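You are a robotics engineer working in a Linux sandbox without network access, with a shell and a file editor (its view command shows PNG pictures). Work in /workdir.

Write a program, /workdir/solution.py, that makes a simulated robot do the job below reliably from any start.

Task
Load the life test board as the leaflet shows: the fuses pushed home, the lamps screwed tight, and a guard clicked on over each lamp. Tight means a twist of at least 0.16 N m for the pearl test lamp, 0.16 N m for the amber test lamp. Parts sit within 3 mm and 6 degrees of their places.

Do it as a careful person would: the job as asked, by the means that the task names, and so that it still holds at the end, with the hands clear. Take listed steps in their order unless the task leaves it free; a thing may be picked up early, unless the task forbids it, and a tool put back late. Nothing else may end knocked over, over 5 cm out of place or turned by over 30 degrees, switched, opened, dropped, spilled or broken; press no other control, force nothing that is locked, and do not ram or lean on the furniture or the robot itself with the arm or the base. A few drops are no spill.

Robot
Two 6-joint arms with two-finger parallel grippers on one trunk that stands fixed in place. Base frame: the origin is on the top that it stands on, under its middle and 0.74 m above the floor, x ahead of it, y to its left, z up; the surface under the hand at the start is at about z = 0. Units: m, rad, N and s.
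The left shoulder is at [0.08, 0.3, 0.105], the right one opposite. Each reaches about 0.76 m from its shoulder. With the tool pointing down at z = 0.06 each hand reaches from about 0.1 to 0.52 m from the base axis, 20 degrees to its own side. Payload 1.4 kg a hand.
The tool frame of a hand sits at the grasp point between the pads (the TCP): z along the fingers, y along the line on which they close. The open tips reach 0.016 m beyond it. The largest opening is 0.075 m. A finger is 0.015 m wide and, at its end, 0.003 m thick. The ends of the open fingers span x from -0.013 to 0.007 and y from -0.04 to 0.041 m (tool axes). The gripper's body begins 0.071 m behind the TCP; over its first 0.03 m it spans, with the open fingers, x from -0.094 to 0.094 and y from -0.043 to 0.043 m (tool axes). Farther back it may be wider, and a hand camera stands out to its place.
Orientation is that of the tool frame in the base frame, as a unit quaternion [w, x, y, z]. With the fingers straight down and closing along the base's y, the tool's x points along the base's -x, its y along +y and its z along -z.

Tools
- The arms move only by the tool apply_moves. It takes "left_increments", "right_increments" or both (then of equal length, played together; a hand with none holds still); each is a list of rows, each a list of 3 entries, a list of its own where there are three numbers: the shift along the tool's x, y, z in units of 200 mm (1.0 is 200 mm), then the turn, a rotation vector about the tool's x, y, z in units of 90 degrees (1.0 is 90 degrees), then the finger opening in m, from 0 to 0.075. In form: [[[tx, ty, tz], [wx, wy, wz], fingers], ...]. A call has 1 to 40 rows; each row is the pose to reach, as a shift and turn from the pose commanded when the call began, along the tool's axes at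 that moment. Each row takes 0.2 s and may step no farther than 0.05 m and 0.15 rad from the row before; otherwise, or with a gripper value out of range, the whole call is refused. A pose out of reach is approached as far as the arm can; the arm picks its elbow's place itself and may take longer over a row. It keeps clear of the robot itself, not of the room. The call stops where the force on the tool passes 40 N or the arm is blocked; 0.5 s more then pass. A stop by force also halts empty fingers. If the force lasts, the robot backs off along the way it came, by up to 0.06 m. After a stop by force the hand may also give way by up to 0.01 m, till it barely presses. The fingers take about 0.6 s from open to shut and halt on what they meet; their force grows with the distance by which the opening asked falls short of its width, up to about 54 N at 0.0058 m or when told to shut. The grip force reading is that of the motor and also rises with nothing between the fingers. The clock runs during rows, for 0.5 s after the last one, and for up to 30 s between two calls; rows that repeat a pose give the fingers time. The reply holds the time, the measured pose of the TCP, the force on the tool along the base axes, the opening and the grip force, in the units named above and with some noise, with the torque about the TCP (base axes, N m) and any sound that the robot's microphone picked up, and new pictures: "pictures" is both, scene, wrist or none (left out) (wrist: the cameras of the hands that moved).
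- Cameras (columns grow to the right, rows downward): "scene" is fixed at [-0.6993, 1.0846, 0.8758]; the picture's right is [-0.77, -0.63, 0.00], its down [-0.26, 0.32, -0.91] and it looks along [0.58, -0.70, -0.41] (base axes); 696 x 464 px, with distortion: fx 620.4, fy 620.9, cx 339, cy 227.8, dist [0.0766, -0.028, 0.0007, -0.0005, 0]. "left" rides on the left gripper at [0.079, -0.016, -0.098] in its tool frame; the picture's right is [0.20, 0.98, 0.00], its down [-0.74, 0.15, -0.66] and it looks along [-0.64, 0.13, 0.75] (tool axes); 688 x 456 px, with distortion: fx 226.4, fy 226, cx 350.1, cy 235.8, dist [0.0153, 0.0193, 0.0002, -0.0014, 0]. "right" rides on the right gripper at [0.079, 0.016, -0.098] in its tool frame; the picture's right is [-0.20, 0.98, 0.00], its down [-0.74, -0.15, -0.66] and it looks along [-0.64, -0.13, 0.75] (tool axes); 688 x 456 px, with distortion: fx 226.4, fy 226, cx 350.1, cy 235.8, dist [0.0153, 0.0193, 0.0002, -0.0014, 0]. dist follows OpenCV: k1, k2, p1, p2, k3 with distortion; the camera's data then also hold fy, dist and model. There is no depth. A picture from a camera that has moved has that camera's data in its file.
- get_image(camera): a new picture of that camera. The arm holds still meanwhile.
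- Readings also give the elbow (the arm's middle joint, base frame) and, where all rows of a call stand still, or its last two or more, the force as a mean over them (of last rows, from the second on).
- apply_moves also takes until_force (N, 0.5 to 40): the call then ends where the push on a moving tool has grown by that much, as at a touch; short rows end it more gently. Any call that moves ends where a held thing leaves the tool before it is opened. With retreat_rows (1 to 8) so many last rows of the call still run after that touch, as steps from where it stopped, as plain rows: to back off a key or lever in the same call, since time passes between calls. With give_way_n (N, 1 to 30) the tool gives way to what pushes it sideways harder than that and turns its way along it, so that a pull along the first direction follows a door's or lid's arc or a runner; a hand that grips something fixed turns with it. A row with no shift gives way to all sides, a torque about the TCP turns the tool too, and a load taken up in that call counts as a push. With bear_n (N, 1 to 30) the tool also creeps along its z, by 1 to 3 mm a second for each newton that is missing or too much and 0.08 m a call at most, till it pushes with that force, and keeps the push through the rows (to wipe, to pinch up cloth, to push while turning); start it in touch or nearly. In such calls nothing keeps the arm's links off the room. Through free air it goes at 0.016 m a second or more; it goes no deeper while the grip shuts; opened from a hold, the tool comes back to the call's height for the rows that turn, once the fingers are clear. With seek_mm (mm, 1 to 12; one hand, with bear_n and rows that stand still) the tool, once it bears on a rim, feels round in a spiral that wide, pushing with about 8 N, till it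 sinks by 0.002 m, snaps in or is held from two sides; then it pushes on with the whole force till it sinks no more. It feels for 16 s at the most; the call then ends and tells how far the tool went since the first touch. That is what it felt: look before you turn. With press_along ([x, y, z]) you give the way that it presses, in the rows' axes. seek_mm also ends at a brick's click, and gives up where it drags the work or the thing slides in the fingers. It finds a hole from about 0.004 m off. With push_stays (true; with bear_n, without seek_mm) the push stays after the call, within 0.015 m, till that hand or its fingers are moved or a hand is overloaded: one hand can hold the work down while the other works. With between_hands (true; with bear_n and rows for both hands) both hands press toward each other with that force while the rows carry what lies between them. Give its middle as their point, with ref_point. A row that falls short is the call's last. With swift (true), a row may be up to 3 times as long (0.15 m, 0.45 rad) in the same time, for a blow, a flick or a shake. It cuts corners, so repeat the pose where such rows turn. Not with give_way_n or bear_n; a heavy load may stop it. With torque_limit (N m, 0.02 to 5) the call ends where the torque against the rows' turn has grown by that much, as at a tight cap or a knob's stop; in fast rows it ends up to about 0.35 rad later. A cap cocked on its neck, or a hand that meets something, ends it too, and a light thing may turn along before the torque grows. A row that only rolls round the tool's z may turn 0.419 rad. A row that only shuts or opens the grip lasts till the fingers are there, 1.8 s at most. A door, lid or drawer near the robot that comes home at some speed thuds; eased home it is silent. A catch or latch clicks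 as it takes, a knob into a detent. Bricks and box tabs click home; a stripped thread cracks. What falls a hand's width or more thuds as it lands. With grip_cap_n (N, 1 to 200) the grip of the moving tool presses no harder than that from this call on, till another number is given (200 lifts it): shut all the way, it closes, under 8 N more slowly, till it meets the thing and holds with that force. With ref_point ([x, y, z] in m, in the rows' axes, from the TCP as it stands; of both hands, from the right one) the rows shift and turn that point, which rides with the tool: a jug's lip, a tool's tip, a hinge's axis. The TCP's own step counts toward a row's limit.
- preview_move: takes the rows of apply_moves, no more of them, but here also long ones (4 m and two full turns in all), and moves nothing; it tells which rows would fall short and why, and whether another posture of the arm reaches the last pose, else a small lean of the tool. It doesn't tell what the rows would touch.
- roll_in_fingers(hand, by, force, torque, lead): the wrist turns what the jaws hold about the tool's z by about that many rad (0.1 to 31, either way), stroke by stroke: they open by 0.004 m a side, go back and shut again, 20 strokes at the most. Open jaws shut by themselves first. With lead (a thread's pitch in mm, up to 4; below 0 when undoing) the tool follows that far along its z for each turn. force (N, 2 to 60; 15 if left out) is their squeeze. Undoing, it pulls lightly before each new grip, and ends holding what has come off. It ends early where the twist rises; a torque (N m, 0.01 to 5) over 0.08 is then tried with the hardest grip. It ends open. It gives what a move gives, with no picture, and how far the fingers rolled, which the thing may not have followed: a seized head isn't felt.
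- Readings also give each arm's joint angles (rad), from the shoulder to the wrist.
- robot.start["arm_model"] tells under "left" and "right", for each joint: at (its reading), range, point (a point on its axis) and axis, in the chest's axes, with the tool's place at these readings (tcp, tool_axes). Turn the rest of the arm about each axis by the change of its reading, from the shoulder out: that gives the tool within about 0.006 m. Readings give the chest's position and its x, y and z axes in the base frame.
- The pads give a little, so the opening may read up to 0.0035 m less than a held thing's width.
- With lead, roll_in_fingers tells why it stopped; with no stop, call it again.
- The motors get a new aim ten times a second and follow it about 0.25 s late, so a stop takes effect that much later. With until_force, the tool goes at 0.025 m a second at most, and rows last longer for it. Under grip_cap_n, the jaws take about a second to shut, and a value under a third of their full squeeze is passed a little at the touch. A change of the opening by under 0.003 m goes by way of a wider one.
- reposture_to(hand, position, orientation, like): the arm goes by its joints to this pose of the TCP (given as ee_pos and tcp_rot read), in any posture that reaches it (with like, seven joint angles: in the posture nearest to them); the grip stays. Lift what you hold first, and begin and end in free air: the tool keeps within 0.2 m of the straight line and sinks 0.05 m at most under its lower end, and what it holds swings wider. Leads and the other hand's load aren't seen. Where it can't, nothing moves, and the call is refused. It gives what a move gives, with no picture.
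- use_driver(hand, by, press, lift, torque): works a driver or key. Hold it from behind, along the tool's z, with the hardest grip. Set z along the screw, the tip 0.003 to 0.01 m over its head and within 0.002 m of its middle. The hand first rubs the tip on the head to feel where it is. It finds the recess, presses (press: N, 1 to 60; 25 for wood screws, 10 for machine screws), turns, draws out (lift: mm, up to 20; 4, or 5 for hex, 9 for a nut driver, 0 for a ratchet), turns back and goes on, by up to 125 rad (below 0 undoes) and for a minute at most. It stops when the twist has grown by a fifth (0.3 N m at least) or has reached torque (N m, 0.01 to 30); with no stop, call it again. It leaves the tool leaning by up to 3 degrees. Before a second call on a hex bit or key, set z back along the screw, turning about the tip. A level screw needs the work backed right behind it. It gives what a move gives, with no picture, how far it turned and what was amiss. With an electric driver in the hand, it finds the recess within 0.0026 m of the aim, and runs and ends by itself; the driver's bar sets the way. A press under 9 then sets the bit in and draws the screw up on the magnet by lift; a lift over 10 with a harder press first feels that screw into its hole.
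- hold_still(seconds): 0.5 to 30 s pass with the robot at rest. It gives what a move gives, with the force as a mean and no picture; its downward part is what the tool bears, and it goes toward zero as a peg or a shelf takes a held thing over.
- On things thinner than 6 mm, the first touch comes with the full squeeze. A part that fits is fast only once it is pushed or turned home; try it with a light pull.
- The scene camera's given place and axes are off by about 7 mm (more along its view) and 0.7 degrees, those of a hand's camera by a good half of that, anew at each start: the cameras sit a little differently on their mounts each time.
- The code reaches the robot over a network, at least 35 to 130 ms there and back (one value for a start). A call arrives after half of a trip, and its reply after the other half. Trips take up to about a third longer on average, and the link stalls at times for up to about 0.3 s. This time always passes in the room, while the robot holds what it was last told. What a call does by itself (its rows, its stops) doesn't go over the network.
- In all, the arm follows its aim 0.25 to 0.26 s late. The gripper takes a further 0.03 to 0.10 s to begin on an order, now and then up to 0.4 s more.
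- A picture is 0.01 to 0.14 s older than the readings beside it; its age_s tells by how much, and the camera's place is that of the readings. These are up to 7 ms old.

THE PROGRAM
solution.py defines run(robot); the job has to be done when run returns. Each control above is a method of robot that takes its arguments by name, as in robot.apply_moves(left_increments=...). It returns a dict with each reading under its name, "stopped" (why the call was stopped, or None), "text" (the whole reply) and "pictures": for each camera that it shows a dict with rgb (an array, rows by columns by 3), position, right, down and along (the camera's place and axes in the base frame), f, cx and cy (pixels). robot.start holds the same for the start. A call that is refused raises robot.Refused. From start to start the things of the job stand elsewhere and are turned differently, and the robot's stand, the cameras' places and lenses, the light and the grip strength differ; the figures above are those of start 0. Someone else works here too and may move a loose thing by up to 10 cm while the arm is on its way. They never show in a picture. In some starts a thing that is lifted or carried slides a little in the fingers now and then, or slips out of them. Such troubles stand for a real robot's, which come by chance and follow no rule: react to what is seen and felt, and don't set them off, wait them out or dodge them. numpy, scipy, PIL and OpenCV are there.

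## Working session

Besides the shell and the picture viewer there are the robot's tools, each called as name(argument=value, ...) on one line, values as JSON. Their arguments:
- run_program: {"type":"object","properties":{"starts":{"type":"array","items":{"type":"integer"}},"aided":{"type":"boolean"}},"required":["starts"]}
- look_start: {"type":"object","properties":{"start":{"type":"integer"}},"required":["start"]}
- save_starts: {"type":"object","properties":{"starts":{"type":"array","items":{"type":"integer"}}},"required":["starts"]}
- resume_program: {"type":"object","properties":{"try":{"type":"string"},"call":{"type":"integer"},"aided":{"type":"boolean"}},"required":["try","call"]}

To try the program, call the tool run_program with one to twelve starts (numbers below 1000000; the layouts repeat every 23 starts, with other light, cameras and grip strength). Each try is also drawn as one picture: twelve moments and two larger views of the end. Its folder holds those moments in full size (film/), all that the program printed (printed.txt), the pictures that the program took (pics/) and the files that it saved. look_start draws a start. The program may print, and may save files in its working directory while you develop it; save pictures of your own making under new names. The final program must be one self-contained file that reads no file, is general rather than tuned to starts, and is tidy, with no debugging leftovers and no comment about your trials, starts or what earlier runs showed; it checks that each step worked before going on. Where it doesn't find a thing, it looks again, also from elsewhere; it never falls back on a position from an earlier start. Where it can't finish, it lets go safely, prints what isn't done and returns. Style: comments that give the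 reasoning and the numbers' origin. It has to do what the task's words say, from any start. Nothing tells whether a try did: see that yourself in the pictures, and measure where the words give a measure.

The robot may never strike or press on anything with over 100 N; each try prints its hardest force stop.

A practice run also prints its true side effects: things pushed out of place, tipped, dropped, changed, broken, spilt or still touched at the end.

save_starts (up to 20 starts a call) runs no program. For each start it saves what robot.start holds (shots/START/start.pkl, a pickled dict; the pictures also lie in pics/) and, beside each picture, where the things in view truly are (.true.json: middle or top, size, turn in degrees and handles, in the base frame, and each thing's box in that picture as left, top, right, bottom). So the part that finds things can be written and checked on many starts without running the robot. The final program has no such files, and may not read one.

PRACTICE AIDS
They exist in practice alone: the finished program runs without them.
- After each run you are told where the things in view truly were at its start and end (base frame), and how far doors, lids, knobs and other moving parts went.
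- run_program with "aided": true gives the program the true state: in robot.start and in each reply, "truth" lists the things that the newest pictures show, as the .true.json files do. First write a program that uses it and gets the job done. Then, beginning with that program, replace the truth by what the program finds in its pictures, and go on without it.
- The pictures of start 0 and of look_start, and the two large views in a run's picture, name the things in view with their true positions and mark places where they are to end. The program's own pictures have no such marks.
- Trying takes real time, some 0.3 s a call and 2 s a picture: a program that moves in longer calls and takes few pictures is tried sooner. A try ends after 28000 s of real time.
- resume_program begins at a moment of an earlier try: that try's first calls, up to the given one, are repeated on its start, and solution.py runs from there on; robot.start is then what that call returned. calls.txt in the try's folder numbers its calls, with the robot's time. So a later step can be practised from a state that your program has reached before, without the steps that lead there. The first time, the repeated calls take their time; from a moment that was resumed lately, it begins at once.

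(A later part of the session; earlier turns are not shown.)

```bash
cd /workdir && cat src/i_run.py && cat tmp/t_r.py
```

```text
# ---------------------------------------------------------------- the job

STEPS = 30           # that one part may take, mishaps included; two or three do as a rule
HEADROOM = 0.012     # a part arrives this much higher than it needs, in case it slid in the fingers
TOUCH = 4            # N, to be sure that a part rests on its seat before it is let go
CATCH = 0.0095       # a fuse stands 7 mm high on its catch, and 12 mm if it has missed the holes
TIGHT = 0.16         # N m, as the task asks
FIRM = TIGHT + 0.25  # the reading that proves it: the wrist's own friction adds up to 0.15 N m
# Tries at finding a hole, in mm along and across the camera's line of sight; along it is less sure.
SEARCH = ((0, 0), (0, 0), (2, 0), (-2, 0), (0, 1.5), (0, -1.5), (4, 0), (-4, 0))
TROUBLES = (Mishap, np.linalg.LinAlgError, cv2.error)     # a fit that degenerates is tried again like any step


class Job:
    """Brings the parts to their stations step by step, and checks each step."""

    def __init__(self, robot):
        self.bench = Bench(robot)
        self.spot = None          # where the part in the hand is to go
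        self.misses = 0           # how often it has failed to get there
        self.attempt = None       # the arm and posture last aimed at, to be shunned after a mishap
        self.troubled = False     # a step broke off, so that a hand may be anywhere
        self.searching = False    # a part has gone astray
        self.dead_ends = 0        # how often there was no way to serve the station

    # -- single steps

    def lose(self, part, how):
        if part in self.bench.parts:
            self.bench.parts.remove(part)
        self.searching = bool(self.bench.missing())
        raise Mishap(f"the {part} {how}")

    def approach(self, arm, part, grasp):
        """Bring the open fingers round a part, looking from just above it and again from there."""
        bench, planned = self.bench, part.grip_point
        self.attempt = arm, arm.joints(part.pose @ grasp)
        bench.travel(arm, bench.space(arm).way_out(part.pose @ grasp)[-1], part.opening(grasp))
        picture, known = bench.look(arm), len(bench.parts)
        for kind in KINDS:
            if bench.loose(kind) and not part.fallen:
                bench.take_stock([picture], kind)
        if part not in bench.parts or not bench.locate(part, picture):
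            self.lose(part, "is not where it was")
        if len(bench.parts) < known:
            self.searching = True
            raise Mishap("another part has been moved, and may now stand in the way")
        if norm(part.grip_point - planned) > 0.015:
            raise Mishap(f"the {part} has moved")
        # Halfway down, the tips are about to pass the part, with as little as 5 mm to spare.
        way = bench.space(arm).way_out(part.pose @ grasp)[::-1]
        arm.follow(way[:3], pace=0.015)
        arm.settle(arm.calibration.tool(way[2], arm.heading), tolerance=0.002, height=0.2)
        arm.follow(way[3:], pace=0.01)
        before = part.grip_point
        if not bench.locate(part, bench.look(arm)) or norm(part.grip_point - before) > 0.008:
            raise Mishap(f"the {part} does not show between the fingers")
        arm.settle(part.pose @ grasp, tolerance=0.001, height=0.8)

    def shut_on(self, arm, part, grasp):
        arm.grip(0, grip_cap_n=part.SQUEEZE)
        note("   gripped", arm.opening, arm.force, arm.torque * 100)  #D
        if arm.opening < part.width(grasp) / 3:
            self.lose(part, "is not between the fingers")
        # At this squeeze the pads give by 1 to 2 mm.
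        if not -0.0028 < arm.opening - part.width(grasp) < 0.002:
            raise Mishap(f"the fingers did not close on the {part}")

    def pick(self, arm, part, grasp):
        bench = self.bench
        self.approach(arm, part, grasp)
        self.shut_on(arm, part, grasp)
        if part.RACK and part in bench.loose(type(part)) and not part.waiting:
            bench.vacated.append((type(part), part.pose))
        x, _, z = apply(inv(arm.tool), part.grip_point) - apply(inv(grasp), part.GRIP_Z * UP)
        arm.held, part.station = part, None
        arm.hold = arm.taken = shift(x, 0, z) @ inv(grasp)
        self.lift(arm, part.rise)
        note("   lifted", x * 1e3, z * 1e3, arm.opening, arm.force)  #D

    def lift(self, arm, rise):
        heights = np.linspace(0, rise, int(rise / 0.007) + 2)[1:]
        arm.follow(arm.joints_leaning(shift(0, 0, heights) @ arm.tool, arm.hold[:3, 3]), pace=0.01)

    def feel_hold(self, arm):
        """The fingers shut when a part slips out of them."""
        part = arm.held
        if arm.opening < part.width(inv(arm.hold)) / 3:
            note("DROP", part, arm.tool[:3, 3] * 1e3)  #D
            arm.held = None
            self.lose(part, "slipped out of the fingers")

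    def check_hold(self, arm):
        """Make sure that the part is still in the hand, and measure how it lies there."""
        self.feel_hold(arm)
        if not self.bench.measure_hold(arm, self.bench.look(arm)):
            raise Mishap(f"the {arm.held} does not show in the hand")

    def turns_at(self, arm, spot):
        """The poses that the held part may take at a spot, and what each costs."""
        part, grasp = arm.held, inv(arm.hold)
        targets = spot.pose @ turn("z", part.YAWS if part.ROUND else np.zeros(1))
        return targets, self.bench.space(arm).access(targets @ grasp, part.opening(grasp), spot.rise)

    def best_turn(self, arm, spot):
        while True:
            targets, costs = self.turns_at(arm, spot)
            if np.isinf(costs.min()):
                raise Mishap(f"the {arm.held} lies too awkwardly in the hand")
            if self.bench.space(arm).admits(targets[costs.argmin()] @ inv(arm.hold), spot.rise):
                return targets[costs.argmin()]

    def insert(self, arm, spot, target):
        """Line the held part up over its target, lower it and push it home; tells whether it went in."""
        part, above = arm.held, shift(0, 0, spot.rise) @ target

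        def height():
            return (arm.tool @ arm.hold)[2, 3] - target[2, 3]

        arm.move(above @ inv(arm.hold), pace=0.006)
        self.check_hold(arm)
        arm.settle(above @ inv(arm.hold), arm.hold[:3, 3])
        clicks = arm.clicks
        arm.move(target @ inv(arm.hold), pace=0.004 if spot.rise < 0.05 else 0.008, free=False)
        miss = difference(arm.tool @ arm.hold, target)  #D
        note("   lowered", miss[:3] * 1e3, miss[3:] / DEG, arm.force)  #D
        snaps = spot.final and part.SNAPS
        if height() > CATCH or not snaps:
            arm.press(TOUCH, arm.hold[:3, 3])
            note("   touched", height() * 1e3, arm.force)  #D
        if height() > CATCH:
            return False
        if not snaps:
            # A lamp that only waits in a holder may sink past the thread.
            return (-0.003 if spot.final else -0.012) < height() < 0.005
        for force in (part.PUSH, 1.5 * part.PUSH):
            arm.press(force, arm.hold[:3, 3])
            note("   pressed", height() * 1e3, arm.force, arm.clicks - clicks)  #D
            if arm.clicks > clicks:
                return True
        # With no click, a light pull tells: 10 mm of the soft arm's give are some 7 N.
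        arm.move(shift(0, 0, 0.01) @ arm.tool, free=False)
        note("   pulled", height() * 1e3, arm.force)  #D
        return height() < 0.003

    def place(self, arm, spot):
        """Bring the held part to a spot, and let go once it is in."""
        part, target = arm.held, self.best_turn(arm, spot)
        self.attempt = arm, arm.joints(target @ inv(arm.hold))
        high = shift(0, 0, spot.rise + HEADROOM) @ target @ inv(arm.hold)
        self.bench.travel(arm, arm.joints_leaning(high, arm.hold[:3, 3]))
        self.check_hold(arm)
        sight = unit(((arm.tool @ arm.hold)[:3, 3] - (arm.tool @ MOUNT[arm.hand])[:3, 3]) * [1, 1, 0])
        offsets = np.array(SEARCH) / 1000 @ [sight, np.cross(UP, sight)]
        if not any(self.insert(arm, spot, shift(*offset) @ target) for offset in offsets):
            raise Mishap(f"the {part} did not go in")
        arm.grip(part.opening(inv(arm.hold)))
        arm.held = None
        part.pose, part.rise, part.station = spot.pose, spot.rise, spot.station
        part.waiting = not spot.final
        self.withdraw(arm)
        if not self.bench.locate(part, self.bench.look(arm), 0.004):
            self.lose(part, "does not show where it was set")
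        part.rise += max(0, spot.pose[2, 3] - part.pose[2, 3])
        # Its seat centres a part; one picture measures it only to some 4 mm.
        part.done = spot.final and part.SNAPS and norm(part.pose[:3, 3] - spot.pose[:3, 3]) < 0.008

    def withdraw(self, arm):
        arm.follow(self.bench.space(arm).way_out(arm.tool)[1:], pace=0.015)

    def stroke(self, arm, lamp, yaws):
        """Turn the gripped lamp, following its thread down; tells whether it has become tight."""
        start = lamp.pose
        to_go = (start[2, 3] - self.bench.seat(Lamp, lamp.station)[2, 3] + lamp.THREAD) / lamp.LEAD
        # A stop takes effect 0.25 s late, so the wrist slows down where the seat may come.
        slow = np.clip(to_go - 2.5, 0, yaws[0] - yaws[-1])
        angles = np.r_[np.arange(0, slow, 0.13), np.arange(slow, yaws[0] - yaws[-1] + 0.01, 0.08)][1:]
        path = shift(0, 0, -lamp.LEAD * angles) @ start @ lamp.grasp(yaws[0] - angles, 0)
        reply = arm.follow(arm.joints(path), free=False, torque_limit=TIGHT)
        turned = (yaws[0] - yaw_of(inv(start) @ arm.tool) + 0.5) % (2 * np.pi) - 0.5
        lamp.pose = shift(0, 0, -lamp.LEAD * turned) @ start
        note("   stroke", round(turned, 2), round(to_go, 1), arm.torque, arm.force)  #D
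        if reply["stopped"]:
            # The wrist springs back after a stop, so the last twist is given step by step.
            for _ in range(8):
                arm.send([arm.aim + [0, 0, 0, 0, 0, 0.025]] * 2)
                note("   twist", round(yaw_of(arm.tool) / DEG, 1), round(arm.twist, 2))  #D
                if arm.twist > FIRM:
                    return to_go - turned < 8     # else it has jammed high up on its thread
        return False

    def tighten(self, lamp):
        """Screw a lamp in, stroke by stroke, till the wrist feels the twist."""
        arm, yaws = plan_strokes(self.bench, lamp)
        grasps = lamp.grasp(yaws, 0)
        self.approach(arm, lamp, grasps[0])
        for _ in range(int(lamp.THREAD / lamp.LEAD / (yaws[0] - yaws[-1])) + 4):
            self.shut_on(arm, lamp, grasps[0])
            lamp.done = self.stroke(arm, lamp, yaws)
            arm.grip(lamp.opening(None))
            if lamp.done:
                break
            back = arm.joints(lamp.pose @ grasps[::-1])
            arm.follow(back[back[:, 5] < max(arm.q[5], back[-1, 5] + 0.01)])
            arm.settle(lamp.pose @ grasps[0], tolerance=0.0014)
        else:
            raise Mishap(f"the {lamp} does not get tight")
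        self.withdraw(arm)
        self.bench.locate(lamp, self.bench.look(arm), 0.004)

    def fetch(self, kind, station):
        """Take up the part that is to move next; a fallen one comes first, for it may be in the way."""
        bench, there = self.bench, self.bench.part_at(kind, station)
        fallen = [part for part in bench.parts if part.fallen and isinstance(part, kind)]
        parts = [part for part in bench.parts
                 if part.colour == kind.COLOURS[station] and not part.done and not part.fallen]
        leg = cheapest(plan_rescue(bench, part, station) for part in fallen)
        if np.isinf(leg.cost) and parts:
            leg = plan_transfer(bench, kind, station, [there] if there else parts)
        if np.isinf(leg.cost):
            self.searching, self.dead_ends = True, self.dead_ends + 1
            raise Mishap(f"no {kind(kind.COLOURS[station], None)} is known that a hand can bring")
        note("PLAN", station + 1, leg.arm.hand, leg.part, leg.part.pose[:2, 3] * 1e3, "yaw %d tilt %d" % (round(yaw_of(leg.grasp) / DEG), round(np.arctan2(-leg.grasp[2, 0], -leg.grasp[2, 2]) / DEG)), "to", leg.spot.station, leg.spot.pose[:2, 3] * 1e3, "lying" * int(tilt_of(leg.spot.pose) > 0.1), "cost %.1f" % leg.cost)  #D
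        bench.park(bench.other(leg.arm))
        if bench.space(leg.arm).admits(leg.part.pose @ leg.grasp, leg.part.rise):
            self.spot, self.misses = leg.spot, 0
            self.pick(leg.arm, leg.part, leg.grasp)

    # -- after a mishap

    def divert(self, arm, station):
        """Choose the easiest spot for setting the held part down, so that it can be gripped anew."""
        for spots in (resting_spots(self.bench, type(arm.held), station), lying_spots(self.bench, arm.held)):
            costs = [self.turns_at(arm, spot)[1].min() for spot in spots]
            if min(costs, default=np.inf) < np.inf:
                self.spot = spots[np.argmin(costs)]
                note("DIVERT", self.spot.station, self.spot.pose[:3, 3] * 1e3)  #D
                return

    def tidy_up(self, station):
        """Get the hands into free air, and see to it that the next try is not the same as the last."""
        if self.attempt:
            self.attempt[0].shunned.append((self.attempt[1], 1.5))
            self.attempt = None
        for arm in self.bench.arms:
            if arm.held:
                arm.send([arm.aim] * 3)     # time for the fingers to shut if they have become empty
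                self.feel_hold(arm)
                for site in (arm.held, self.spot):
                    x, y, z = site.pose[:3, 3] - (arm.tool @ arm.hold)[:3, 3]
                    if np.hypot(x, y) < 0.03 and z + site.rise > 0.004:
                        self.lift(arm, z + site.rise)
                self.misses += 1
                if self.misses >= 6:
                    part = arm.held
                    self.let_go(arm)
                    self.lose(part, "had to be laid aside")
                elif self.misses >= 3:
                    self.divert(arm, station)
            elif arm.tool[2, 3] < 0.16:
                if arm.fingers == 0:
                    arm.grip(min(arm.opening + 0.015, WIDE_OPEN))
                self.withdraw(arm)
        self.troubled = False

    # -- the whole of it

    def step(self, kind, station):
        """Do the next thing on the way to having a part of this kind fast at the station."""
        bench, there = self.bench, self.bench.part_at(kind, station)
        carrier = next((arm for arm in bench.arms if arm.held), None)
        try:
            if self.troubled:
                self.tidy_up(station)
            elif carrier:
                self.place(carrier, self.spot)
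            elif self.searching:
                bench.survey()
                self.searching = False
            elif there and kind is Lamp:
                self.tighten(there)
            else:
                self.fetch(kind, station)
        except TROUBLES as mishap:
            note("MISHAP", mishap)  #D
            print(f"Station {station + 1}: {mishap}.")
            self.troubled = True

    def load(self, kind):
        """Serve all stations, twice over if need be; tells whether all are done.

        Those farthest from the parts come first, while other seats are still free to pass a part on.
        """
        bench = self.bench
        home = bench.homes.get(kind, np.zeros(3))
        for station in 2 * sorted(STATIONS, key=lambda n: -norm(bench.seat(kind, n)[:3, 3] - home)):
            self.dead_ends = 0
            for _ in range(STEPS):
                there = bench.part_at(kind, station)
                if self.dead_ends > 1 or (there and (there.done or there.colour != kind.COLOURS[station])):
                    break
                self.step(kind, station)
        return all(bench.is_done(kind, station) for station in STATIONS)

    def finish(self):
        """Set down what is still in a hand, take both hands away and tell what is not done."""
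        bench = self.bench
        for arm in bench.arms:
            try:
                if arm.held:
                    self.let_go(arm)
                elif self.troubled:
                    self.tidy_up(None)
                bench.park(arm)
            except TROUBLES as mishap:
                print(f"While finishing: {mishap}.")
        for kind, station in product(KINDS, STATIONS):
            if not bench.is_done(kind, station):
                print(f"Not done: the {kind.name} at station {station + 1}.")

    def let_go(self, arm):
        """Lower the held part onto the bare mat, however it lies in the hand, and open the fingers."""
        bench, part = self.bench, arm.held
        for place in mat_places(bench, 0.06, lambda place: abs(norm(place - arm.foot) - 0.27), 1):
            x, y, _ = place - arm.foot
            tool = shift(*place) @ turn("z", np.arctan2(y, x)) @ DOWN
            depth = max([0.018] + [apply(arm.hold, z * UP)[2] + radius for z, radius in part.BALLS])
            bench.travel(arm, arm.joints_leaning(shift(0, 0, depth + 0.02) @ tool))
            if arm.hold[2, 2] < -0.95:     # it hangs straight, so that it can stand on its foot
                depth = min(depth, arm.hold[2, 3] + 0.003)
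            arm.move(shift(0, 0, depth) @ tool, free=False)
        arm.grip(part.opening(inv(arm.hold)))
        arm.held = None

    def begin(self):
        """Find the board, looking round up to three times; tells whether it was found."""
        for _ in range(3):
            try:
                for arm in self.bench.arms:
                    arm.relax()
                self.bench.survey()
            except TROUBLES as mishap:
                print(f"While looking round: {mishap}.")
            if self.bench.board is not None:
                return True
        print("The board is nowhere to be seen.")
        return False


def run(robot):
    job = Job(robot)
    if job.begin() and all(job.load(kind) for kind in KINDS):      # in the leaflet's order, each kind in full
        print("The board is loaded.")
    job.finish()
exec(open('/workdir/dev/dbg.py').read())
job=replay('027_start114',186); b=job.bench
p=[p for p in b.parts if p.fallen][0]; print(p.pose, p.grip_point, apply(inv(b.board),p.grip_point))
pickle.dump(dict(board=b.board),open('/workdir/tmp/j114.pkl','wb'))
G=p.grasp(p.YAWS,p.tilts[:,None])
for arm in b.arms:
    sp=b.space(arm,p); print(arm.hand,arm.foot)
    for i,t in enumerate(p.tilts):
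        for j,y in enumerate(p.YAWS):
            T=p.pose@G[i,j]
            if T[2,2]>-0.3: continue
            op=p.opening(G[i,j])
            lift=arm.joints(shift(0,0,np.linspace(0,p.rise+.003,3))@T); wo=sp.way_out(T)
            print(' tilt %d yaw %d'%(t/DEG,y/DEG),'z',T[:3,2].round(2),'margin %.2f %.2f'%(arm.chain.margin(lift).min(),arm.chain.margin(wo).min()),'clear',(sp.clearance(lift,gripper_balls(op-.012))*1e3).round(1),(sp.clearance(wo,gripper_balls(op))*1e3).round(1),sp.access(T[None],op,p.rise))
print(plan_rescue(b,p,2).cost)
print([(s.pose[:2,3].round(2)) for s in lying_spots(b,p)][::8])
```

```bash
cd /workdir && cat src/g_bench.py && cat dev/x7.py dev/dbg.py dev/mk.sh
```

```text
# ---------------------------------------------------------------- what is known of the bench

# Looks round the bench: azimuth from the arm's foot, distance, and roll (degrees, towards the arm's
# own side). The first five cover all that is within reach, around the gripper's blind sector.
FIRST_LOOKS = ((50, 0.17, -100), (30, 0.2, 25), (20, 0.17, 0), (-50, 0.17, 25), (-60, 0.26, 25))
MORE_LOOKS = ((60, 0.17, 50), (50, 0.17, -50), (0, 0.26, 0), (-60, 0.26, -75), (-60, 0.17, 100))
PARKING = (75, 0.27, 0)     # so far out that the upper arm leans away from the other hand


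class Bench:
    """Finds board and parts, and keeps both arms calibrated against the board."""

    def __init__(self, robot):
        readings = dict(robot.start)
        self.arms = [Arm(robot, hand, readings) for hand in HANDS]
        self.board = None
        self.parts = []
        self.homes = {}       # the middle of each kind's parts as they were laid out
        self.leaflet = []     # its solid
        self.vacated = []     # (kind, pose) of the places in strip and block from which parts were taken
        self.bare_mat = []    # places with room for a guard
        self.first_pictures = []

    def seat(self, kind, station):
        return self.board @ shift(kind.SEAT[0], STATION_Y[station], kind.SEAT[1])

    def part_at(self, kind, station):
        return next((part for part in self.parts if isinstance(part, kind) and part.station == station), None)

    def is_done(self, kind, station):
        part = self.part_at(kind, station)
        return part is not None and part.done

    def stations_with(self, kind):
        return {part.station for part in self.parts if isinstance(part, kind)} - {None}

    def loose(self, kind):
        """The parts that stand neither on the board nor are in a hand."""
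        held = [arm.held for arm in self.arms]
        return [part for part in self.parts if isinstance(part, kind) and part.station is None
                and part not in held and not part.fallen]

    def missing(self):
        """Kind and colour of the parts whose whereabouts are not known."""
        known = [part.colour for part in self.parts]
        return [(kind, colour) for kind in KINDS for colour in sorted(set(kind.COLOURS))
                if known.count(colour) < kind.COLOURS.count(colour)]

    def other(self, arm):
        return self.arms[arm is self.arms[0]]

    def space(self, arm, without=None):
        """The room of one arm while the other is parked."""
        # The arms' own feet, and the camera pole with its foot between them.
        solids = [solid(shift(*each.foot), 0, 0.105, radius=0.045) for each in self.arms]
        pole = (self.arms[0].foot + self.arms[1].foot) / 2 - [arm.chain.foot[0], 0, 0]
        solids += [solid(shift(*pole), 0, 0.03, radius=0.055), solid(shift(*pole), 0, 0.6, radius=0.035)]
        other = self.other(arm)
        corners = apply(other.calibration.base(), other.chain.corners(self.lookout(other, *PARKING)))
        solids += [rod(a, b, 0.07) for a, b in zip(corners, corners[1:])]
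        if self.board is not None:
            solids.append(solid(self.board, 0, BOARD_TOP, *BOARD_HALF))
            for y in STATION_Y:
                solids.append(solid(self.board @ shift(BASE_X, y, 0), 0, BASE_TOP, BASE_HALF, BASE_HALF))
                solids.append(solid(self.board @ shift(HOLDER_X, y, 0), 0, HOLDER_TOP, 0.018, 0.018))
        for part in self.parts:
            if part is not without and part is not arm.held:
                solids += part.solids()
        for kind, T in self.vacated + [(kind, part.pose) for kind in KINDS for part in self.loose(kind)]:
            if kind.RACK and not self.is_on_board(T[:3, 3]):
                solids.append(solid(T, 0, *kind.RACK))
        # A fallen part comes to rest against things, and the fingers have to make do with the room left.
        return Space(arm, solids + self.leaflet, -0.001 if without and without.fallen else 0.002)

    # -- calibration

    def learn_mount(self, arm, picture):
        """The fingers are in every picture; they tell where the camera sits on the hand."""
        calibration = arm.calibration

        def fit_with(place, spread):
            starts = np.zeros((1, 6)) if calibration.finger_views else 0.004 * np.vstack([np.eye(3, 6), -np.eye(3, 6)])
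            fit = max((Fit(picture, lambda eye: finger_edges(arm.hand, picture.opening), place, spread,
                           (4, 3, 2) if calibration.finger_views else (12, 8, 5, 3, 2), start, 0 * picture.hidden)
                       for start in starts), key=lambda f: f.score)
            note("   fingers", arm.hand, fit.count, round(fit.share, 2), fit.x[:3] * 1e3)  #D
            return fit if fit.share > 0.6 else None

        if calibration.learn(lambda x: inv(calibration.mount(x)), fit_with):
            calibration.finger_views += 1

    def learn_pose(self, arm, picture, found=None):
        """Calibrate the arm against the board; found is a fit of it from a search of the picture."""
        calibration = arm.calibration
        arm.orient(picture)
        covered, hidden = [self.stations_with(kind) for kind in KINDS], picture.hidden.copy()
        for part in self.parts:
            if part is arm.held:
                part.cover(picture, hidden, arm.tool @ arm.hold)
            elif part.station is not None:
                part.cover(picture, hidden, part.pose)

        def fit_with(place, spread):
            sure = calibration.board_views >= 6
            start = difference(found.pose, place(np.zeros(6))) if found else None
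            fit = Fit(picture, lambda eye: board_edges(eye, *covered), place, spread,
                      (5, 4, 3, 2) if sure or found else (10, 8, 5, 3, 2), start, hidden)
            self.last = fit.count, round(fit.share, 2)  #D
            return fit if fit.count >= 30 and fit.share > (0.5 if sure else 0.6) else None

        before = calibration.tool(picture.q, picture.heading)  #D
        if calibration.learn(lambda x: inv(calibration.tool(picture.q, picture.heading, x) @ calibration.mount(x))
                             @ self.board, fit_with):
            calibration.board_views += 1
        arm.orient(picture)
        d = difference(calibration.tool(picture.q, picture.heading), before)  #D
        note("   board", arm.hand, self.last, d[:3] * 1e3, d[3:] / DEG)  #D

    def look(self, arm):
        picture = arm.picture()
        self.learn_pose(arm, picture)
        keep("look", dict(hand=arm.hand, pose=picture.pose, tool=arm.tool, opening=arm.opening, board=self.board, held=arm.held and (arm.held.name, arm.held.colour, arm.hold), parts=[(p.name, p.colour, p.pose, p.station) for p in self.parts]))  #D
        return picture

    def calibrate(self, arm, pictures):
        """Begin with the picture that shows most of the board; that one also fixes the frame."""
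        for picture in pictures[:max(0, 4 - arm.calibration.finger_views)]:
            self.learn_mount(arm, picture)
        first = None
        if not arm.calibration.board_views:
            fits = []
            for picture in pictures:
                arm.orient(picture)
                fit = find_board(picture)
                if fit and fit.share > 0.7 and fit.count > 100:
                    fits.append((fit, picture))
            if not fits:
                return
            fit, first = max(fits, key=lambda pair: pair[0].score)
            if self.board is None:
                # Level the board about the camera, whose place is better known than its lean.
                seen = first.pose @ fit.pose
                level = turn("z", yaw_of(seen))
                x, y, _ = first.pose[:3, 3] - apply(level, inv(fit.pose)[:3, 3])
                self.board = shift(x, y, 0) @ level
            self.learn_pose(arm, first, fit)
        for picture in sorted(pictures, key=lambda p: norm(p.pose[:3, 3] - self.board[:3, 3])):
            if picture is not first:
                self.learn_pose(arm, picture)

    # -- the loose parts

    def is_on_board(self, point):
        return (np.abs(apply(inv(self.board), point)[:2]) < BOARD_HALF).all()

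    def take_stock(self, pictures, kind):
        """Bring the loose parts of a kind up to date: someone may have moved them."""
        fallen = [part.grip_point for part in self.parts if part.fallen and isinstance(part, kind)]
        seen = [part for picture in pictures for part in find_parts(picture, kind)
                if not self.is_on_board(part.grip_point)
                and all(norm((part.grip_point - point)[:2]) > 0.035 for point in fallen)]
        if seen and kind not in self.homes:
            places, evidence = np.array([part.grip_point for part in seen]), np.array([part.evidence for part in seen])
            together = max((evidence * (norm(places - place) < kind.RANGE) for place in places), key=sum)
            self.homes[kind] = together @ places / together.sum()
        known, confirmed = self.loose(kind), []
        for sight in sorted(seen, key=lambda part: -part.quality):
            if norm(sight.grip_point - self.homes[kind]) > kind.RANGE:
                continue
            part = next((part for part in known + confirmed if part.colour == sight.colour
                         and norm(part.grip_point - sight.grip_point) < 0.025), sight)
            if part not in confirmed:
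                confirmed.append(part)
                if sight.quality > 0.3 * part.quality:
                    part.pose, part.quality = sight.pose, sight.quality
            if part is not sight:
                part.evidence += sight.evidence
        unseen = [part for part in known if part not in confirmed
                  and not any(part.is_gone(picture) for picture in pictures)]
        self.parts = [part for part in self.parts if part not in known]
        # There are no more parts than the board takes; the best attested ones count.
        for part in sorted(confirmed + unseen, key=lambda part: -min(part.evidence, 1 if part in confirmed else 0.4)):
            if sum(other.colour == part.colour for other in self.parts) < kind.COLOURS.count(part.colour):
                self.parts.append(part)
        for part in self.parts:  #D
            if isinstance(part, kind) and part in confirmed and part not in known: note("   NEW", part, part.pose[:2, 3] * 1e3, round(part.evidence, 2))  #D
        for part in known:  #D
            if part not in self.parts: note("   GONE", part, part.pose[:2, 3] * 1e3, round(part.evidence, 2), part in unseen)  #D

    def locate(self, part, picture, height_spread=0.0015):
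        """Measure a part from close by; tells whether it is there.

        One on the board stands where its seat has it, even if its outline fades into what lies behind.
        """
        lean = 0.04 if part.fallen else 0.01
        fit = part.fit(picture, part.pose, [0.005, 0.005, height_spread, lean, lean, 0.1], (10, 6, 4, 3, 2),
                       picture.hidden_between, part.fallen)
        note("   locate", part, fit.count, round(fit.share, 2), fit.x[:3] * 1e3, fit.x[3:] / DEG, truth(self, part, picture.pose @ fit.pose))  #D
        # Seen from the side, a fallen part has less of an outline.
        shown = fit.count >= part.FEWEST_POINTS * (0.7 if part.fallen else 1) and fit.share > part.LEAST_SHARE
        if shown:
            part.pose = picture.pose @ fit.pose if part.fallen else part.upright(picture.pose @ fit.pose)
        return shown or (part.station is not None and not part.is_gone(picture))

    def measure_hold(self, arm, picture):
        """Measure how the part lies in the hand; tells whether it is there.

        Between the pads it can only slide along them or swing about the line on which they close.
        """
        part, camera = arm.held, inv(arm.calibration.mount())
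        centre = apply(arm.taken, part.GRIP_Z * UP)

        def fit_with(spread, reaches, start=None):
            return Fit(picture, lambda eye: part.edges(eye, True),
                       lambda x: camera @ about(centre, twist(x)) @ arm.taken,
                       spread, reaches, start, picture.hidden_between)

        fit = fit_with([0.001, 0.0005, 0.001, part.WOBBLE, 0.03, part.WOBBLE], (5, 3, 2))
        if fit.share < 0.8:
            spread = [0.006, 0.0007, 0.006, 2 * part.WOBBLE, 0.25, 2 * part.WOBBLE]
            slid = max((fit_with(spread, (10, 7, 4, 3, 2), [x, 0, z, 0, swing, 0])
                        for x, z in ((0, 0), (0, 0.007), (0.006, 0.003), (-0.006, 0.003))
                        for swing in (0, 0.2, -0.2)), key=lambda f: f.score)
            note("   slid?", fit.count, round(fit.share, 2), round(fit.score, 1), "|", slid.count, round(slid.share, 2), round(slid.score, 1))  #D
            if slid.score > fit.score + 0.15 * slid.count and slid.share > 0.55:
                fit, arm.taken = slid, inv(camera) @ slid.pose
        note("   hold", part, fit.count, round(fit.share, 2), fit.x[:3] * 1e3, fit.x[3:] / DEG, truth(self, part, picture.pose @ fit.pose))  #D
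        shown = fit.count >= 10 and fit.share > part.LEAST_SHARE
        if shown:
            arm.hold = inv(camera) @ fit.pose
        return shown

    def map_mat(self, pictures, cell=0.005):
        """The mat is bare where some picture shows it; a part needs that for 0.05 m all round."""
        bare = white = 0
        for picture in pictures:
            places, rgb, seen = top_view(picture, 0, cell)
            bare = bare | (seen & is_colour(rgb, "green") & (norm(places - picture.pose[:3, 3]) < 0.55))
            white = white + (seen & is_colour(rgb, "pearl")) - 2 * (seen & is_colour(rgb, "green"))
        bare = cv2.morphologyEx(bare.astype(np.uint8), cv2.MORPH_CLOSE, np.ones((3, 3), np.uint8))   # guards' rings
        room = cv2.distanceTransform(bare, cv2.DIST_L2, 5) * cell
        self.bare_mat = places[::6, ::6][room[::6, ::6] > 0.05]
        behind = apply(inv(self.board), places)[..., 0] > BOARD_HALF[0]
        self.leaflet = find_leaflet(places, (white > 1) & (bare == 0) & behind, cell)

    # -- getting about and looking round

    def travel(self, arm, goal, opening=None):
        """Go to a posture by a clear way, with the other arm parked."""
        self.park(self.other(arm))
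        balls = gripper_balls(max(arm.opening, opening or 0))
        if arm.held:
            balls = np.vstack([balls, [np.r_[apply(arm.hold, z * UP), radius] for z, radius in arm.held.BALLS]])
        route = self.space(arm).route(arm.q, goal, balls)
        if route is None:
            raise Mishap(f"the {arm.hand} hand has no clear way")
        arm.follow(route, pace=0.03 if arm.held else 0.04, pause=1, fingers=opening)

    def lookout(self, arm, azimuth, distance, roll):
        """A posture 0.2 m up: clear above all parts, whatever the arm's error."""
        above = shift(*arm.chain.foot) @ turn("z", arm.side * azimuth * DEG) @ shift(distance, 0, 0.2)
        q = arm.chain.solve(above @ turn("y", -12 * DEG) @ DOWN)
        return q + [0, 0, 0, 0, 0, -arm.side * roll * DEG]

    def rise(self, arm):
        """Straight up from wherever the hand is, to the height of the lookouts."""
        tool = arm.tool
        if tool[2, 3] < 0.18:
            heights = np.linspace(0, 0.2 - tool[2, 3], 4)[1:]
            arm.follow(arm.joints_leaning(shift(0, 0, heights) @ tool, most=45 * DEG))

    def park(self, arm):
        parking = self.lookout(arm, *PARKING)
        if np.abs(arm.q - parking).max() > 0.1:
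            self.rise(arm)
            arm.follow([parking])

    def look_round(self, arm, looks):
        self.park(self.other(arm))
        self.rise(arm)
        pictures = []
        for look in looks:
            arm.follow([self.lookout(arm, *look)], fingers=WIDE_OPEN)
            pictures.append(arm.picture())
        self.calibrate(arm, pictures)
        for picture in pictures:
            arm.orient(picture)
            keep("look", dict(hand=arm.hand, pose=picture.pose, tool=picture.pose @ inv(arm.calibration.mount()), opening=picture.opening, board=self.board, held=None, tag="far", parts=[(p.name, p.colour, p.pose, p.station) for p in self.parts]), picture.n)  #D
        return pictures

    def look_at(self, point):
        """Pictures of a point from close by and from three sides."""
        arm = min(self.arms, key=lambda arm: abs(norm(point - arm.foot) - 0.25))
        x, y, _ = point - arm.foot
        above = (shift(*arm.foot) @ turn("z", np.arctan2(y, x))
                 @ shift(np.clip(np.hypot(x, y), 0.17, 0.4), 0, point[2] + np.array([0.1, 0.14, 0.18])))
        pictures = []
        for roll in (-80, 0, 80):
            postures = arm.joints_leaning(above @ turn("z", roll * DEG) @ DOWN, most=45 * DEG)
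            for q in postures[self.space(arm).cost(postures[:, None], gripper_balls(WIDE_OPEN)) < 1][:1]:
                self.travel(arm, q, WIDE_OPEN)
                pictures.append(self.look(arm))
        return pictures

    def examine(self, part, pictures):
        """See how a stray part lies, and whether it is one at all."""
        point, kind = part.grip_point, type(part)
        agreement, T = part.search(pictures + self.look_at(point), point)
        note("   EXAMINED", part, round(agreement, 2), T is not None and (T[:3, 3] * 1e3, truth(self, part, T)))  #D
        if agreement < kind.LEAST_AGREEMENT or not self.is_new(part, apply(T, kind.GRIP_Z * UP), 0.01):
            self.parts.remove(part)
            return
        part.pose = T if tilt_of(T) > 5 * DEG else part.upright(T)
        part.waiting, part.evidence = True, 1.0
        part.rise = max(FALLEN_RISE, kind.SEAT_RISE * (self.is_on_board(T[:3, 3]) and tilt_of(T) < 45 * DEG))
        # A round bulb shows its lean only to some 25 degrees; but right over a seat, a part stands in it.
        for station in set(STATIONS) - self.stations_with(kind):
            off_seat = (part.upright(T) - self.seat(kind, station))[:3, 3]
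            if tilt_of(T) < 25 * DEG and norm(off_seat * [1, 1, 0.4]) < 0.005:
                part.pose, part.station = part.upright(T), station

    def is_new(self, part, point, distance):
        """Whether all other known parts of this one's colour are that far from a point."""
        return all(norm(point - other.grip_point) > distance
                   for other in self.parts if other.colour == part.colour and other is not part)

    def find_strays(self, pictures):
        """Search for the missing parts wherever their colour has turned up since the first look round."""
        for kind, colour in self.missing():
            sample = kind(colour, None)
            fits = [sample.search(pictures, point) for point in new_patches(pictures, self.first_pictures, kind, colour)
                    if self.is_new(sample, point, 2 * kind.BLOB)]
            note("   strays", colour, [float(round(fit[0], 2)) for fit in fits])  #D
            for agreement, T in sorted(fits, key=lambda fit: -fit[0])[:3]:
                part = kind(colour, T)
                if (agreement > 0.7 * kind.LEAST_AGREEMENT and (kind, colour) in self.missing()
                        and self.is_new(part, part.grip_point, 2 * kind.BLOB)):
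                    self.parts.append(part)
                    self.examine(part, pictures)

    def survey(self):
        """Look round with both hands, and from other places too if something is missing."""
        pictures = []
        for looks in (FIRST_LOOKS, MORE_LOOKS):
            for arm in self.arms:
                pictures += self.look_round(arm, looks)
            calibrated = all(arm.calibration.board_views for arm in self.arms)
            if calibrated or (looks is MORE_LOOKS and self.board is not None):
                known = list(self.parts)
                self.map_mat(pictures)
                for kind in KINDS:
                    self.take_stock(pictures, kind)
                if self.first_pictures:
                    # From one side a fallen part may pass for a standing one, but not from several.
                    for part in [part for part in self.parts if part not in known and part.evidence < 1.5]:
                        self.examine(part, pictures)
                    self.find_strays(pictures)
                if not self.missing():
                    break
        self.first_pictures = self.first_pictures or pictures



def run(robot):
    job=Job(robot); b=job.bench; rng=np.random.default_rng(int(robot.start['pictures']['scene']['f']*100))
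    for a in b.arms: a.relax()
    b.survey(); pending=[]; travel=b.travel
    def slippery(arm,goal,opening=None):
        if arm.held and pending:
            pending.clear(); f=arm.follow
            def cut(route,**kw):
                P=np.vstack([arm.q,route]); s=rng.uniform(.2,.97)*(len(P)-1); i=int(s)
                return f(list(P[1:i+1])+[P[i]+(s-i)*(P[i+1]-P[i])],**kw)
            arm.follow=cut
            try: travel(arm,goal,opening)
            finally: arm.follow=f
            arm.grip(arm.opening+.012); arm.follow([arm.joints_leaning(shift(0,0,.02)@arm.tool)]); arm.grip(0)
        travel(arm,goal,opening)
    b.travel=slippery; out=[]
    for kind,st in zip(KINDS,rng.permutation(5).tolist()):
        pending.append(1); job.dead_ends=0
        for _ in range(16):
            held=any(a.held for a in b.arms); fallen=[p for p in b.parts if p.fallen and isinstance(p,kind)]
            if not (pending or held or job.troubled or job.searching):
                if not fallen or np.isinf(plan_rescue(b,fallen[0],st).cost): break
            job.step(kind,st)
        out.append('%s:%s%s'%(kind.name,'+fallen'*len(fallen),'+missing'*sum(k is kind for k,c in b.missing())))
        if any(a.held for a in b.arms): break
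    note('NOTE',*out); print(*out)
_print=print
def print(*a,**k):
    if k or not a or not str(a[0]).startswith('Station'): _print(*a,**k)
import glob,pickle,time,sys,json,os
for _f in sorted(glob.glob('/workdir/src/[a-y]_*.py')): exec(compile(open(_f).read(),_f,'exec'))
np.set_printoptions(precision=4,suppress=True,linewidth=220)
def save(f,im): cv2.imwrite('/workdir/tmp/'+f,np.ascontiguousarray(np.clip(im,0,255).astype(np.uint8)[...,::-1]))
def views(run,h):
    L=pickle.load(open('/workdir/runs/'+run+'/log.pkl','rb')); out=[]; last={}
    for n,(name,kw,r,cmd) in enumerate(L):
        last={**last,**r}
        if h in (r.get('pictures') or {}):
            c=Picture(r['pictures'][h]); c.r=last; c.n=n; c.q=np.array(last[h+'_joint angles'])[[0,1,3,4,5,6]]; c.cmd=cmd[h]; c.opening=last[h+'_grip_width']
            c.tool=pose(Rotation.from_quat(last[h+'_tcp_rot'],scalar_first=True).as_matrix(),last[h+'_ee_pos']); out.append(c)
    return out
def big(p,S=2): return cv2.resize(p.rgb,None,fx=S,fy=S,interpolation=cv2.INTER_CUBIC).clip(0,255).astype(np.uint8)
def dots(im,px,S=2,col=(255,0,255),r=16):
    for p in px:
        if np.abs(p).max()<3000: cv2.circle(im,tuple(np.round(((p+.5)*S-.5)*16).astype(int).tolist()),r,col,-1,cv2.LINE_AA,4)
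    return im
def drawfit(p,f,S=2,im=None):
    if im is None: im=big(p,S)
    px=p.pixels(apply(f.pose,f.edges[:,:3]))
    dots(im,px[f.matched],S,(255,0,255)); dots(im,px[f.visible&~f.matched],S,(255,255,0)); return im
def grid(ims,cols):
    h=max(i.shape[0] for i in ims);w=max(i.shape[1] for i in ims); M=np.zeros(((len(ims)+cols-1)//cols*h,cols*w,3),np.uint8)
    for k,i in enumerate(ims): M[k//cols*h:k//cols*h+i.shape[0],k%cols*w:k%cols*w+i.shape[1]]=i
    return M
def load(run):
    run=sorted(glob.glob('/workdir/runs/'+run))[-1]
    return pickle.load(open(run+'/log2.pkl','rb'))
def pic(L,n,cam=None):
    ps=L[n][2]['pictures']; p=ps[cam] if cam else list(ps.values())[0]
    return Picture({**p,'rgb':cv2.imdecode(p['rgb'],1)})
def note(*a): print(*a)
def keep(*a): pass
def truth(*a): return ''
def looks(N): return {n:o for n,name,o in N if name=='look'}
def restore(L,N,n):
    """picture n with pose and mask as the run had them"""
    o=looks(N)[n]; p=pic(L,n); p.pose=o['pose']; p.opening=o['opening']; mount=inv(o['tool'])@o['pose']
    class C: pass
    a=C(); a.side=1 if o['hand']=='left' else -1; a.calibration=C(); a.calibration.mount=lambda:mount; a.calibration.tool=lambda *k:o['tool']; p.q=p.heading=0; Arm.orient(a,p); return p,o
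KIND={k.name:k for k in KINDS}
def T_of(r,h): return pose(Rotation.from_quat(r[h+'_tcp_rot'],scalar_first=True).as_matrix(),r[h+'_ee_pos'])
def moves(L):
    ch={h:Chain(L[0][2],h) for h in HANDS}; aim={}; q={h:ch[h].solve(T_of(L[0][2],h)) for h in HANDS}; out=[]
    for n,(name,kw,r) in enumerate(L):
        if name=='reposture_to':
            h=kw['hand']; aim[h]=pose(Rotation.from_quat(kw['orientation'],scalar_first=True).as_matrix(),kw['position']); q[h]=ch[h].solve(T_of(r,h))
        elif name=='apply_moves':
            h='left' if 'left_increments' in kw else 'right'; rows=kw[h+'_increments']; a0=ch[h].solve(aim[h])
            aim[h]=aim[h]@pose(rot(np.array(rows[-1][1])*np.pi/2),np.array(rows[-1][0])*.2); q1=ch[h].solve(T_of(r,h))
            out.append(dict(n=n,h=h,rows=len(rows),a0=a0,a1=ch[h].solve(aim[h]),q0=q[h],q1=q1,F=np.array(r[h+'_ft_force']),stopped=r['stopped'],fingers=rows[-1][2],chain=ch[h])); q[h]=q1
    return out
class Replay:
    """a robot that gives back the replies of a run"""
    class Refused(Exception): pass
    def __init__(s,L): s.L=L; s.n=0; s.start=L[0][2]
    def __getattr__(s,name):
        def f(**kw):
            s.n+=1; assert s.L[s.n][0]==name,(s.n,name,s.L[s.n][0]); r=dict(s.L[s.n][2])
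            if r.get('pictures'): r['pictures']={c:{**p,'rgb':cv2.imdecode(p['rgb'],1)} for c,p in r['pictures'].items()}
            return r
        return f
class Halt(Exception): pass
def replay(run,upto,exp=None,quiet=True):
    """the Job as it was when it made call number upto"""
    L,N=load(run); R=Replay(L[:upto]); g=globals(); jobs=[]
    if exp: exec(open('/workdir/dev/'+exp).read(),g)
    init=Job.__init__
    def spy(s,r): jobs.append(s); init(s,r)
    Job.__init__=spy; n=g['note']
    if quiet: g['note']=lambda *a:None
    try: g['run'](R)
    except IndexError:
        if R.n<upto: raise
    finally: Job.__init__=init; g['note']=n
    return jobs[0]
#!/bin/bash
# dev build: all modules with the trace lines, an optional experiment, and the recorder
cd /workdir; cat src/[a-z]_*.py ${1:+dev/$1} dev/rec.py > solution.py; python3 -m py_compile solution.py; date
```

```bash
cd /workdir && sed -n 1,135p src/a_geom.py | grep -n "def shift" -A14; sed -n 1,22p src/c_board.py; grep -n "def solid" -A10 src/*.py; grep -n "\.tilts\|\.nip\|NIP\|\.grasp(" src/*.py; cat tmp/ed.py; ls runs | tail -30
```

```text
50:def shift(x, y, z):
51-    """A shift as a pose; arrays give a stack of poses."""
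52-    position = np.stack(np.broadcast_arrays(x, y, z), -1)
53-    T = np.tile(np.eye(4), position.shape[:-1] + (1, 1))
54-    T[..., :3, 3] = position
55-    return T
56-
57-
58-def turn(axis, angle):
59-    """A turn about the axis "x", "y" or "z" as a pose; an array gives a stack of poses."""
60-    i, j = {"x": (1, 2), "y": (2, 0), "z": (0, 1)}[axis]
61-    T = np.tile(np.eye(4), np.shape(angle) + (1, 1))
62-    T[..., i, i] = T[..., j, j] = np.cos(angle)
63-    T[..., j, i] = np.sin(angle)
64-    T[..., i, j] = -T[..., j, i]
# ---------------------------------------------------------------- the board
# Its frame lies on the bench under its middle, x from the fuse bases to the lamp holders and
# y towards station 1. The sizes are measured in hand camera pictures taken from many sides.

BOARD_HALF = (0.065, 0.210)
BOARD_TOP = 0.022
STATION_Y = (0.16, 0.08, 0.0, -0.08, -0.16)
STATIONS = range(len(STATION_Y))
BASE_X, BASE_HALF, BASE_TOP = -0.036, 0.018, BOARD_TOP + 0.014     # fuse bases
PIN_Y, HOLE_RADIUS = 0.0095, 0.0026
HOLDER_X, HOLDER_RADIUS, HOLDER_TOP = 0.024, 0.0192, BOARD_TOP + 0.0273   # lamp holders
BORE_RADIUS, BORE_TOP = 0.0142, BOARD_TOP + 0.024
FLANGE_RADIUS, FLANGE_TOP = 0.0257, BOARD_TOP + 0.005


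def board_edges(eye, fused=(), lamped=(), guarded=()):
    """The board's edges, without those that the parts at the named stations cover."""
    edges = []
    w, l = BOARD_HALF
    for s in (1, -1):
        for a, b, out, count in (([s * w, -l], [s * w, l], [s, 0, 0], 40),
                                 ([-w, s * l], [w, s * l], [0, s, 0], 14)):
src/a_geom.py:121:def solid(T, z_low, z_high, half_x=0.0, half_y=0.0, radius=0.0):
src/a_geom.py-122-    """For keeping clear, a body is a few solids: boxes (pose, half sizes) rounded off by a radius."""
src/a_geom.py-123-    return T @ shift(0, 0, (z_low + z_high) / 2), np.array([half_x, half_y, (z_high - z_low) / 2]), radius
src/a_geom.py-124-
src/a_geom.py-125-
src/a_geom.py-126-def spread_of(shift_spread, turn_spread):
src/a_geom.py-127-    """The covariance of a pose from its standard deviations."""
src/a_geom.py-128-    return np.diag(np.repeat([shift_spread, turn_spread], 3) ** 2)
src/a_geom.py-129-
src/a_geom.py-130-
src/a_geom.py-131-def jacobian(function, x, step=1e-6):
--
src/d_parts.py:156:    def solids(self):
src/d_parts.py-157-        return [solid(self.pose, 0, 0.036, 0.007, 0.015)]
src/d_parts.py-158-
src/d_parts.py-159-    def edges(self, eye, bare):
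src/d_parts.py-160-        """The body is a box with rounded edges; a face seen at under 12 degrees only mirrors the mat."""
src/d_parts.py-161-        colour, rounding = REDDISH if self.colour == "red" else BLUISH, 0.0016
src/d_parts.py-162-        centre, half, axes = 0.0246 * UP, np.array([0.0067, 0.0148, 0.0122]) - rounding, np.eye(3)
src/d_parts.py-163-        edges = []
src/d_parts.py-164-        for i, count in enumerate((4, 7, 6)):
src/d_parts.py-165-            for s, t in ((1, 1), (1, -1), (-1, 1), (-1, -1)):
src/d_parts.py-166-                a, b = s * axes[i - 1], t * axes[i - 2]
--
src/d_parts.py:215:    def solids(self):
src/d_parts.py-216-        return [solid(self.pose, 0.012, 0.05, radius=0.015), solid(self.pose, 0.06, 0.064, radius=0.0245)]
src/d_parts.py-217-
src/d_parts.py-218-    def edges(self, eye, bare):
src/d_parts.py-219-        """Glass and metal are lighter or darker than what lies behind them, as the light falls."""
src/d_parts.py-220-        centre, radius = self.GRIP_Z * UP, 0.0241
src/d_parts.py-221-        neck = ((0.0129, 0.008), (0.0129, 0.028), (0.0152, 0.038), (0.0202, 0.050))[0 if bare else 2:]
src/d_parts.py-222-        edges = [cone_edge(eye, low, high, ANY_STEP, 4) for low, high in zip(neck, neck[1:])]
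src/d_parts.py-223-        if bare:
src/d_parts.py-224-            edges.append(rim_edge(eye, 0.0127, 0.0078, -1, 1, ANY_STEP, 24))
src/d_parts.py-225-        edges = np.vstack(edges)
--
src/d_parts.py:264:    def solids(self):
src/d_parts.py-265-        return [solid(self.pose, 0.01, 0.07, radius=0.030), solid(self.pose, 0.09, 0.105, radius=0.012)]
src/d_parts.py-266-
src/d_parts.py-267-    def edges(self, eye, bare):
src/d_parts.py-268-        """Only the black ring and knob count; the wires mirror the mat.
src/d_parts.py-269-
src/d_parts.py-270-        Lit from above they are as bright as the mat in the shade, but less green.
src/d_parts.py-271-        """
src/d_parts.py-272-        colour = [0.3, -1.0, 0.0]
src/d_parts.py-273-        rims = ((0.0291, 0, -1, 1, 32), (0.0291, 0.0112, 1, 1, 32),          # the ring's outside
src/d_parts.py-274-                (0.0261, 0, -1, -1, 24), (0.0261, 0.0112, 1, -1, 24),        # its inside
src/d_parts.py:16:    GRIP_Z, the height at which it is held, and NIP or FALLEN_NIP, the tool's x and z of that point;
src/d_parts.py:59:        return self.FALLEN_NIP if self.fallen else self.NIP
src/d_parts.py:67:        x, z = self.nip
src/d_parts.py:140:    GRIP_Z, NIP, FALLEN_NIP = 0.027, (-0.002, 0.007), (0.0, 0.015)
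src/d_parts.py:202:    GRIP_Z, NIP, FALLEN_NIP = 0.064, (-0.002, 0.002), (-0.001, 0.010)     # the bulb's middle
src/d_parts.py:247:    NIP = FALLEN_NIP = (0.0015, 0.012)                  # the fingertips hold the knob, clear of its flange
src/h_job.py:20:    grasps = part.grasp(part.YAWS, part.tilts[:, None])
src/h_job.py:22:    costs = {arm: np.zeros(grasps.shape[:2]) + (part.tilts[:, None] / 0.6) ** 2 for arm in bench.arms}
src/h_job.py:35:        legs.append(Leg(total[i, j], arm, part, part.grasp(part.YAWS[j], part.tilts[i]), spot))
src/h_job.py:134:        able = bench.space(arm, lamp).access(low @ lamp.grasp(yaws, 0), lamp.opening(None), lamp.THREAD) < 8
src/i_run.py:178:        path = shift(0, 0, -lamp.LEAD * angles) @ start @ lamp.grasp(yaws[0] - angles, 0)
src/i_run.py:195:        grasps = lamp.grasp(yaws, 0)
def sub(f,*pairs):
    p='/workdir/src/'+f; s=open(p).read()
    for a,b in zip(pairs[::2],pairs[1::2]):
        assert s.count(a)==1,(f,s.count(a),a)
        s=s.replace(a,b)
    open(p,'w').write(s)
def between(f,a,b,new):
    """replace from the start of a up to (not including) b"""
    p='/workdir/src/'+f; s=open(p).read(); assert s.count(a)==1,(f,s.count(a),a)
    i=s.index(a); j=s.index(b,i+1) if b else len(s); open(p,'w').write(s[:i]+new+s[j:])
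024_start36
024_start37
024_start6
025_start26
025_start30
025_start37
025_start6
026_start100
026_start101
026_start102
026_start103
026_start92
026_start93
026_start94
026_start95
026_start96
026_start97
026_start98
026_start99
027_start104
027_start105
027_start106
027_start107
027_start109
027_start110
027_start111
027_start112
027_start113
027_start114
027_start115
```

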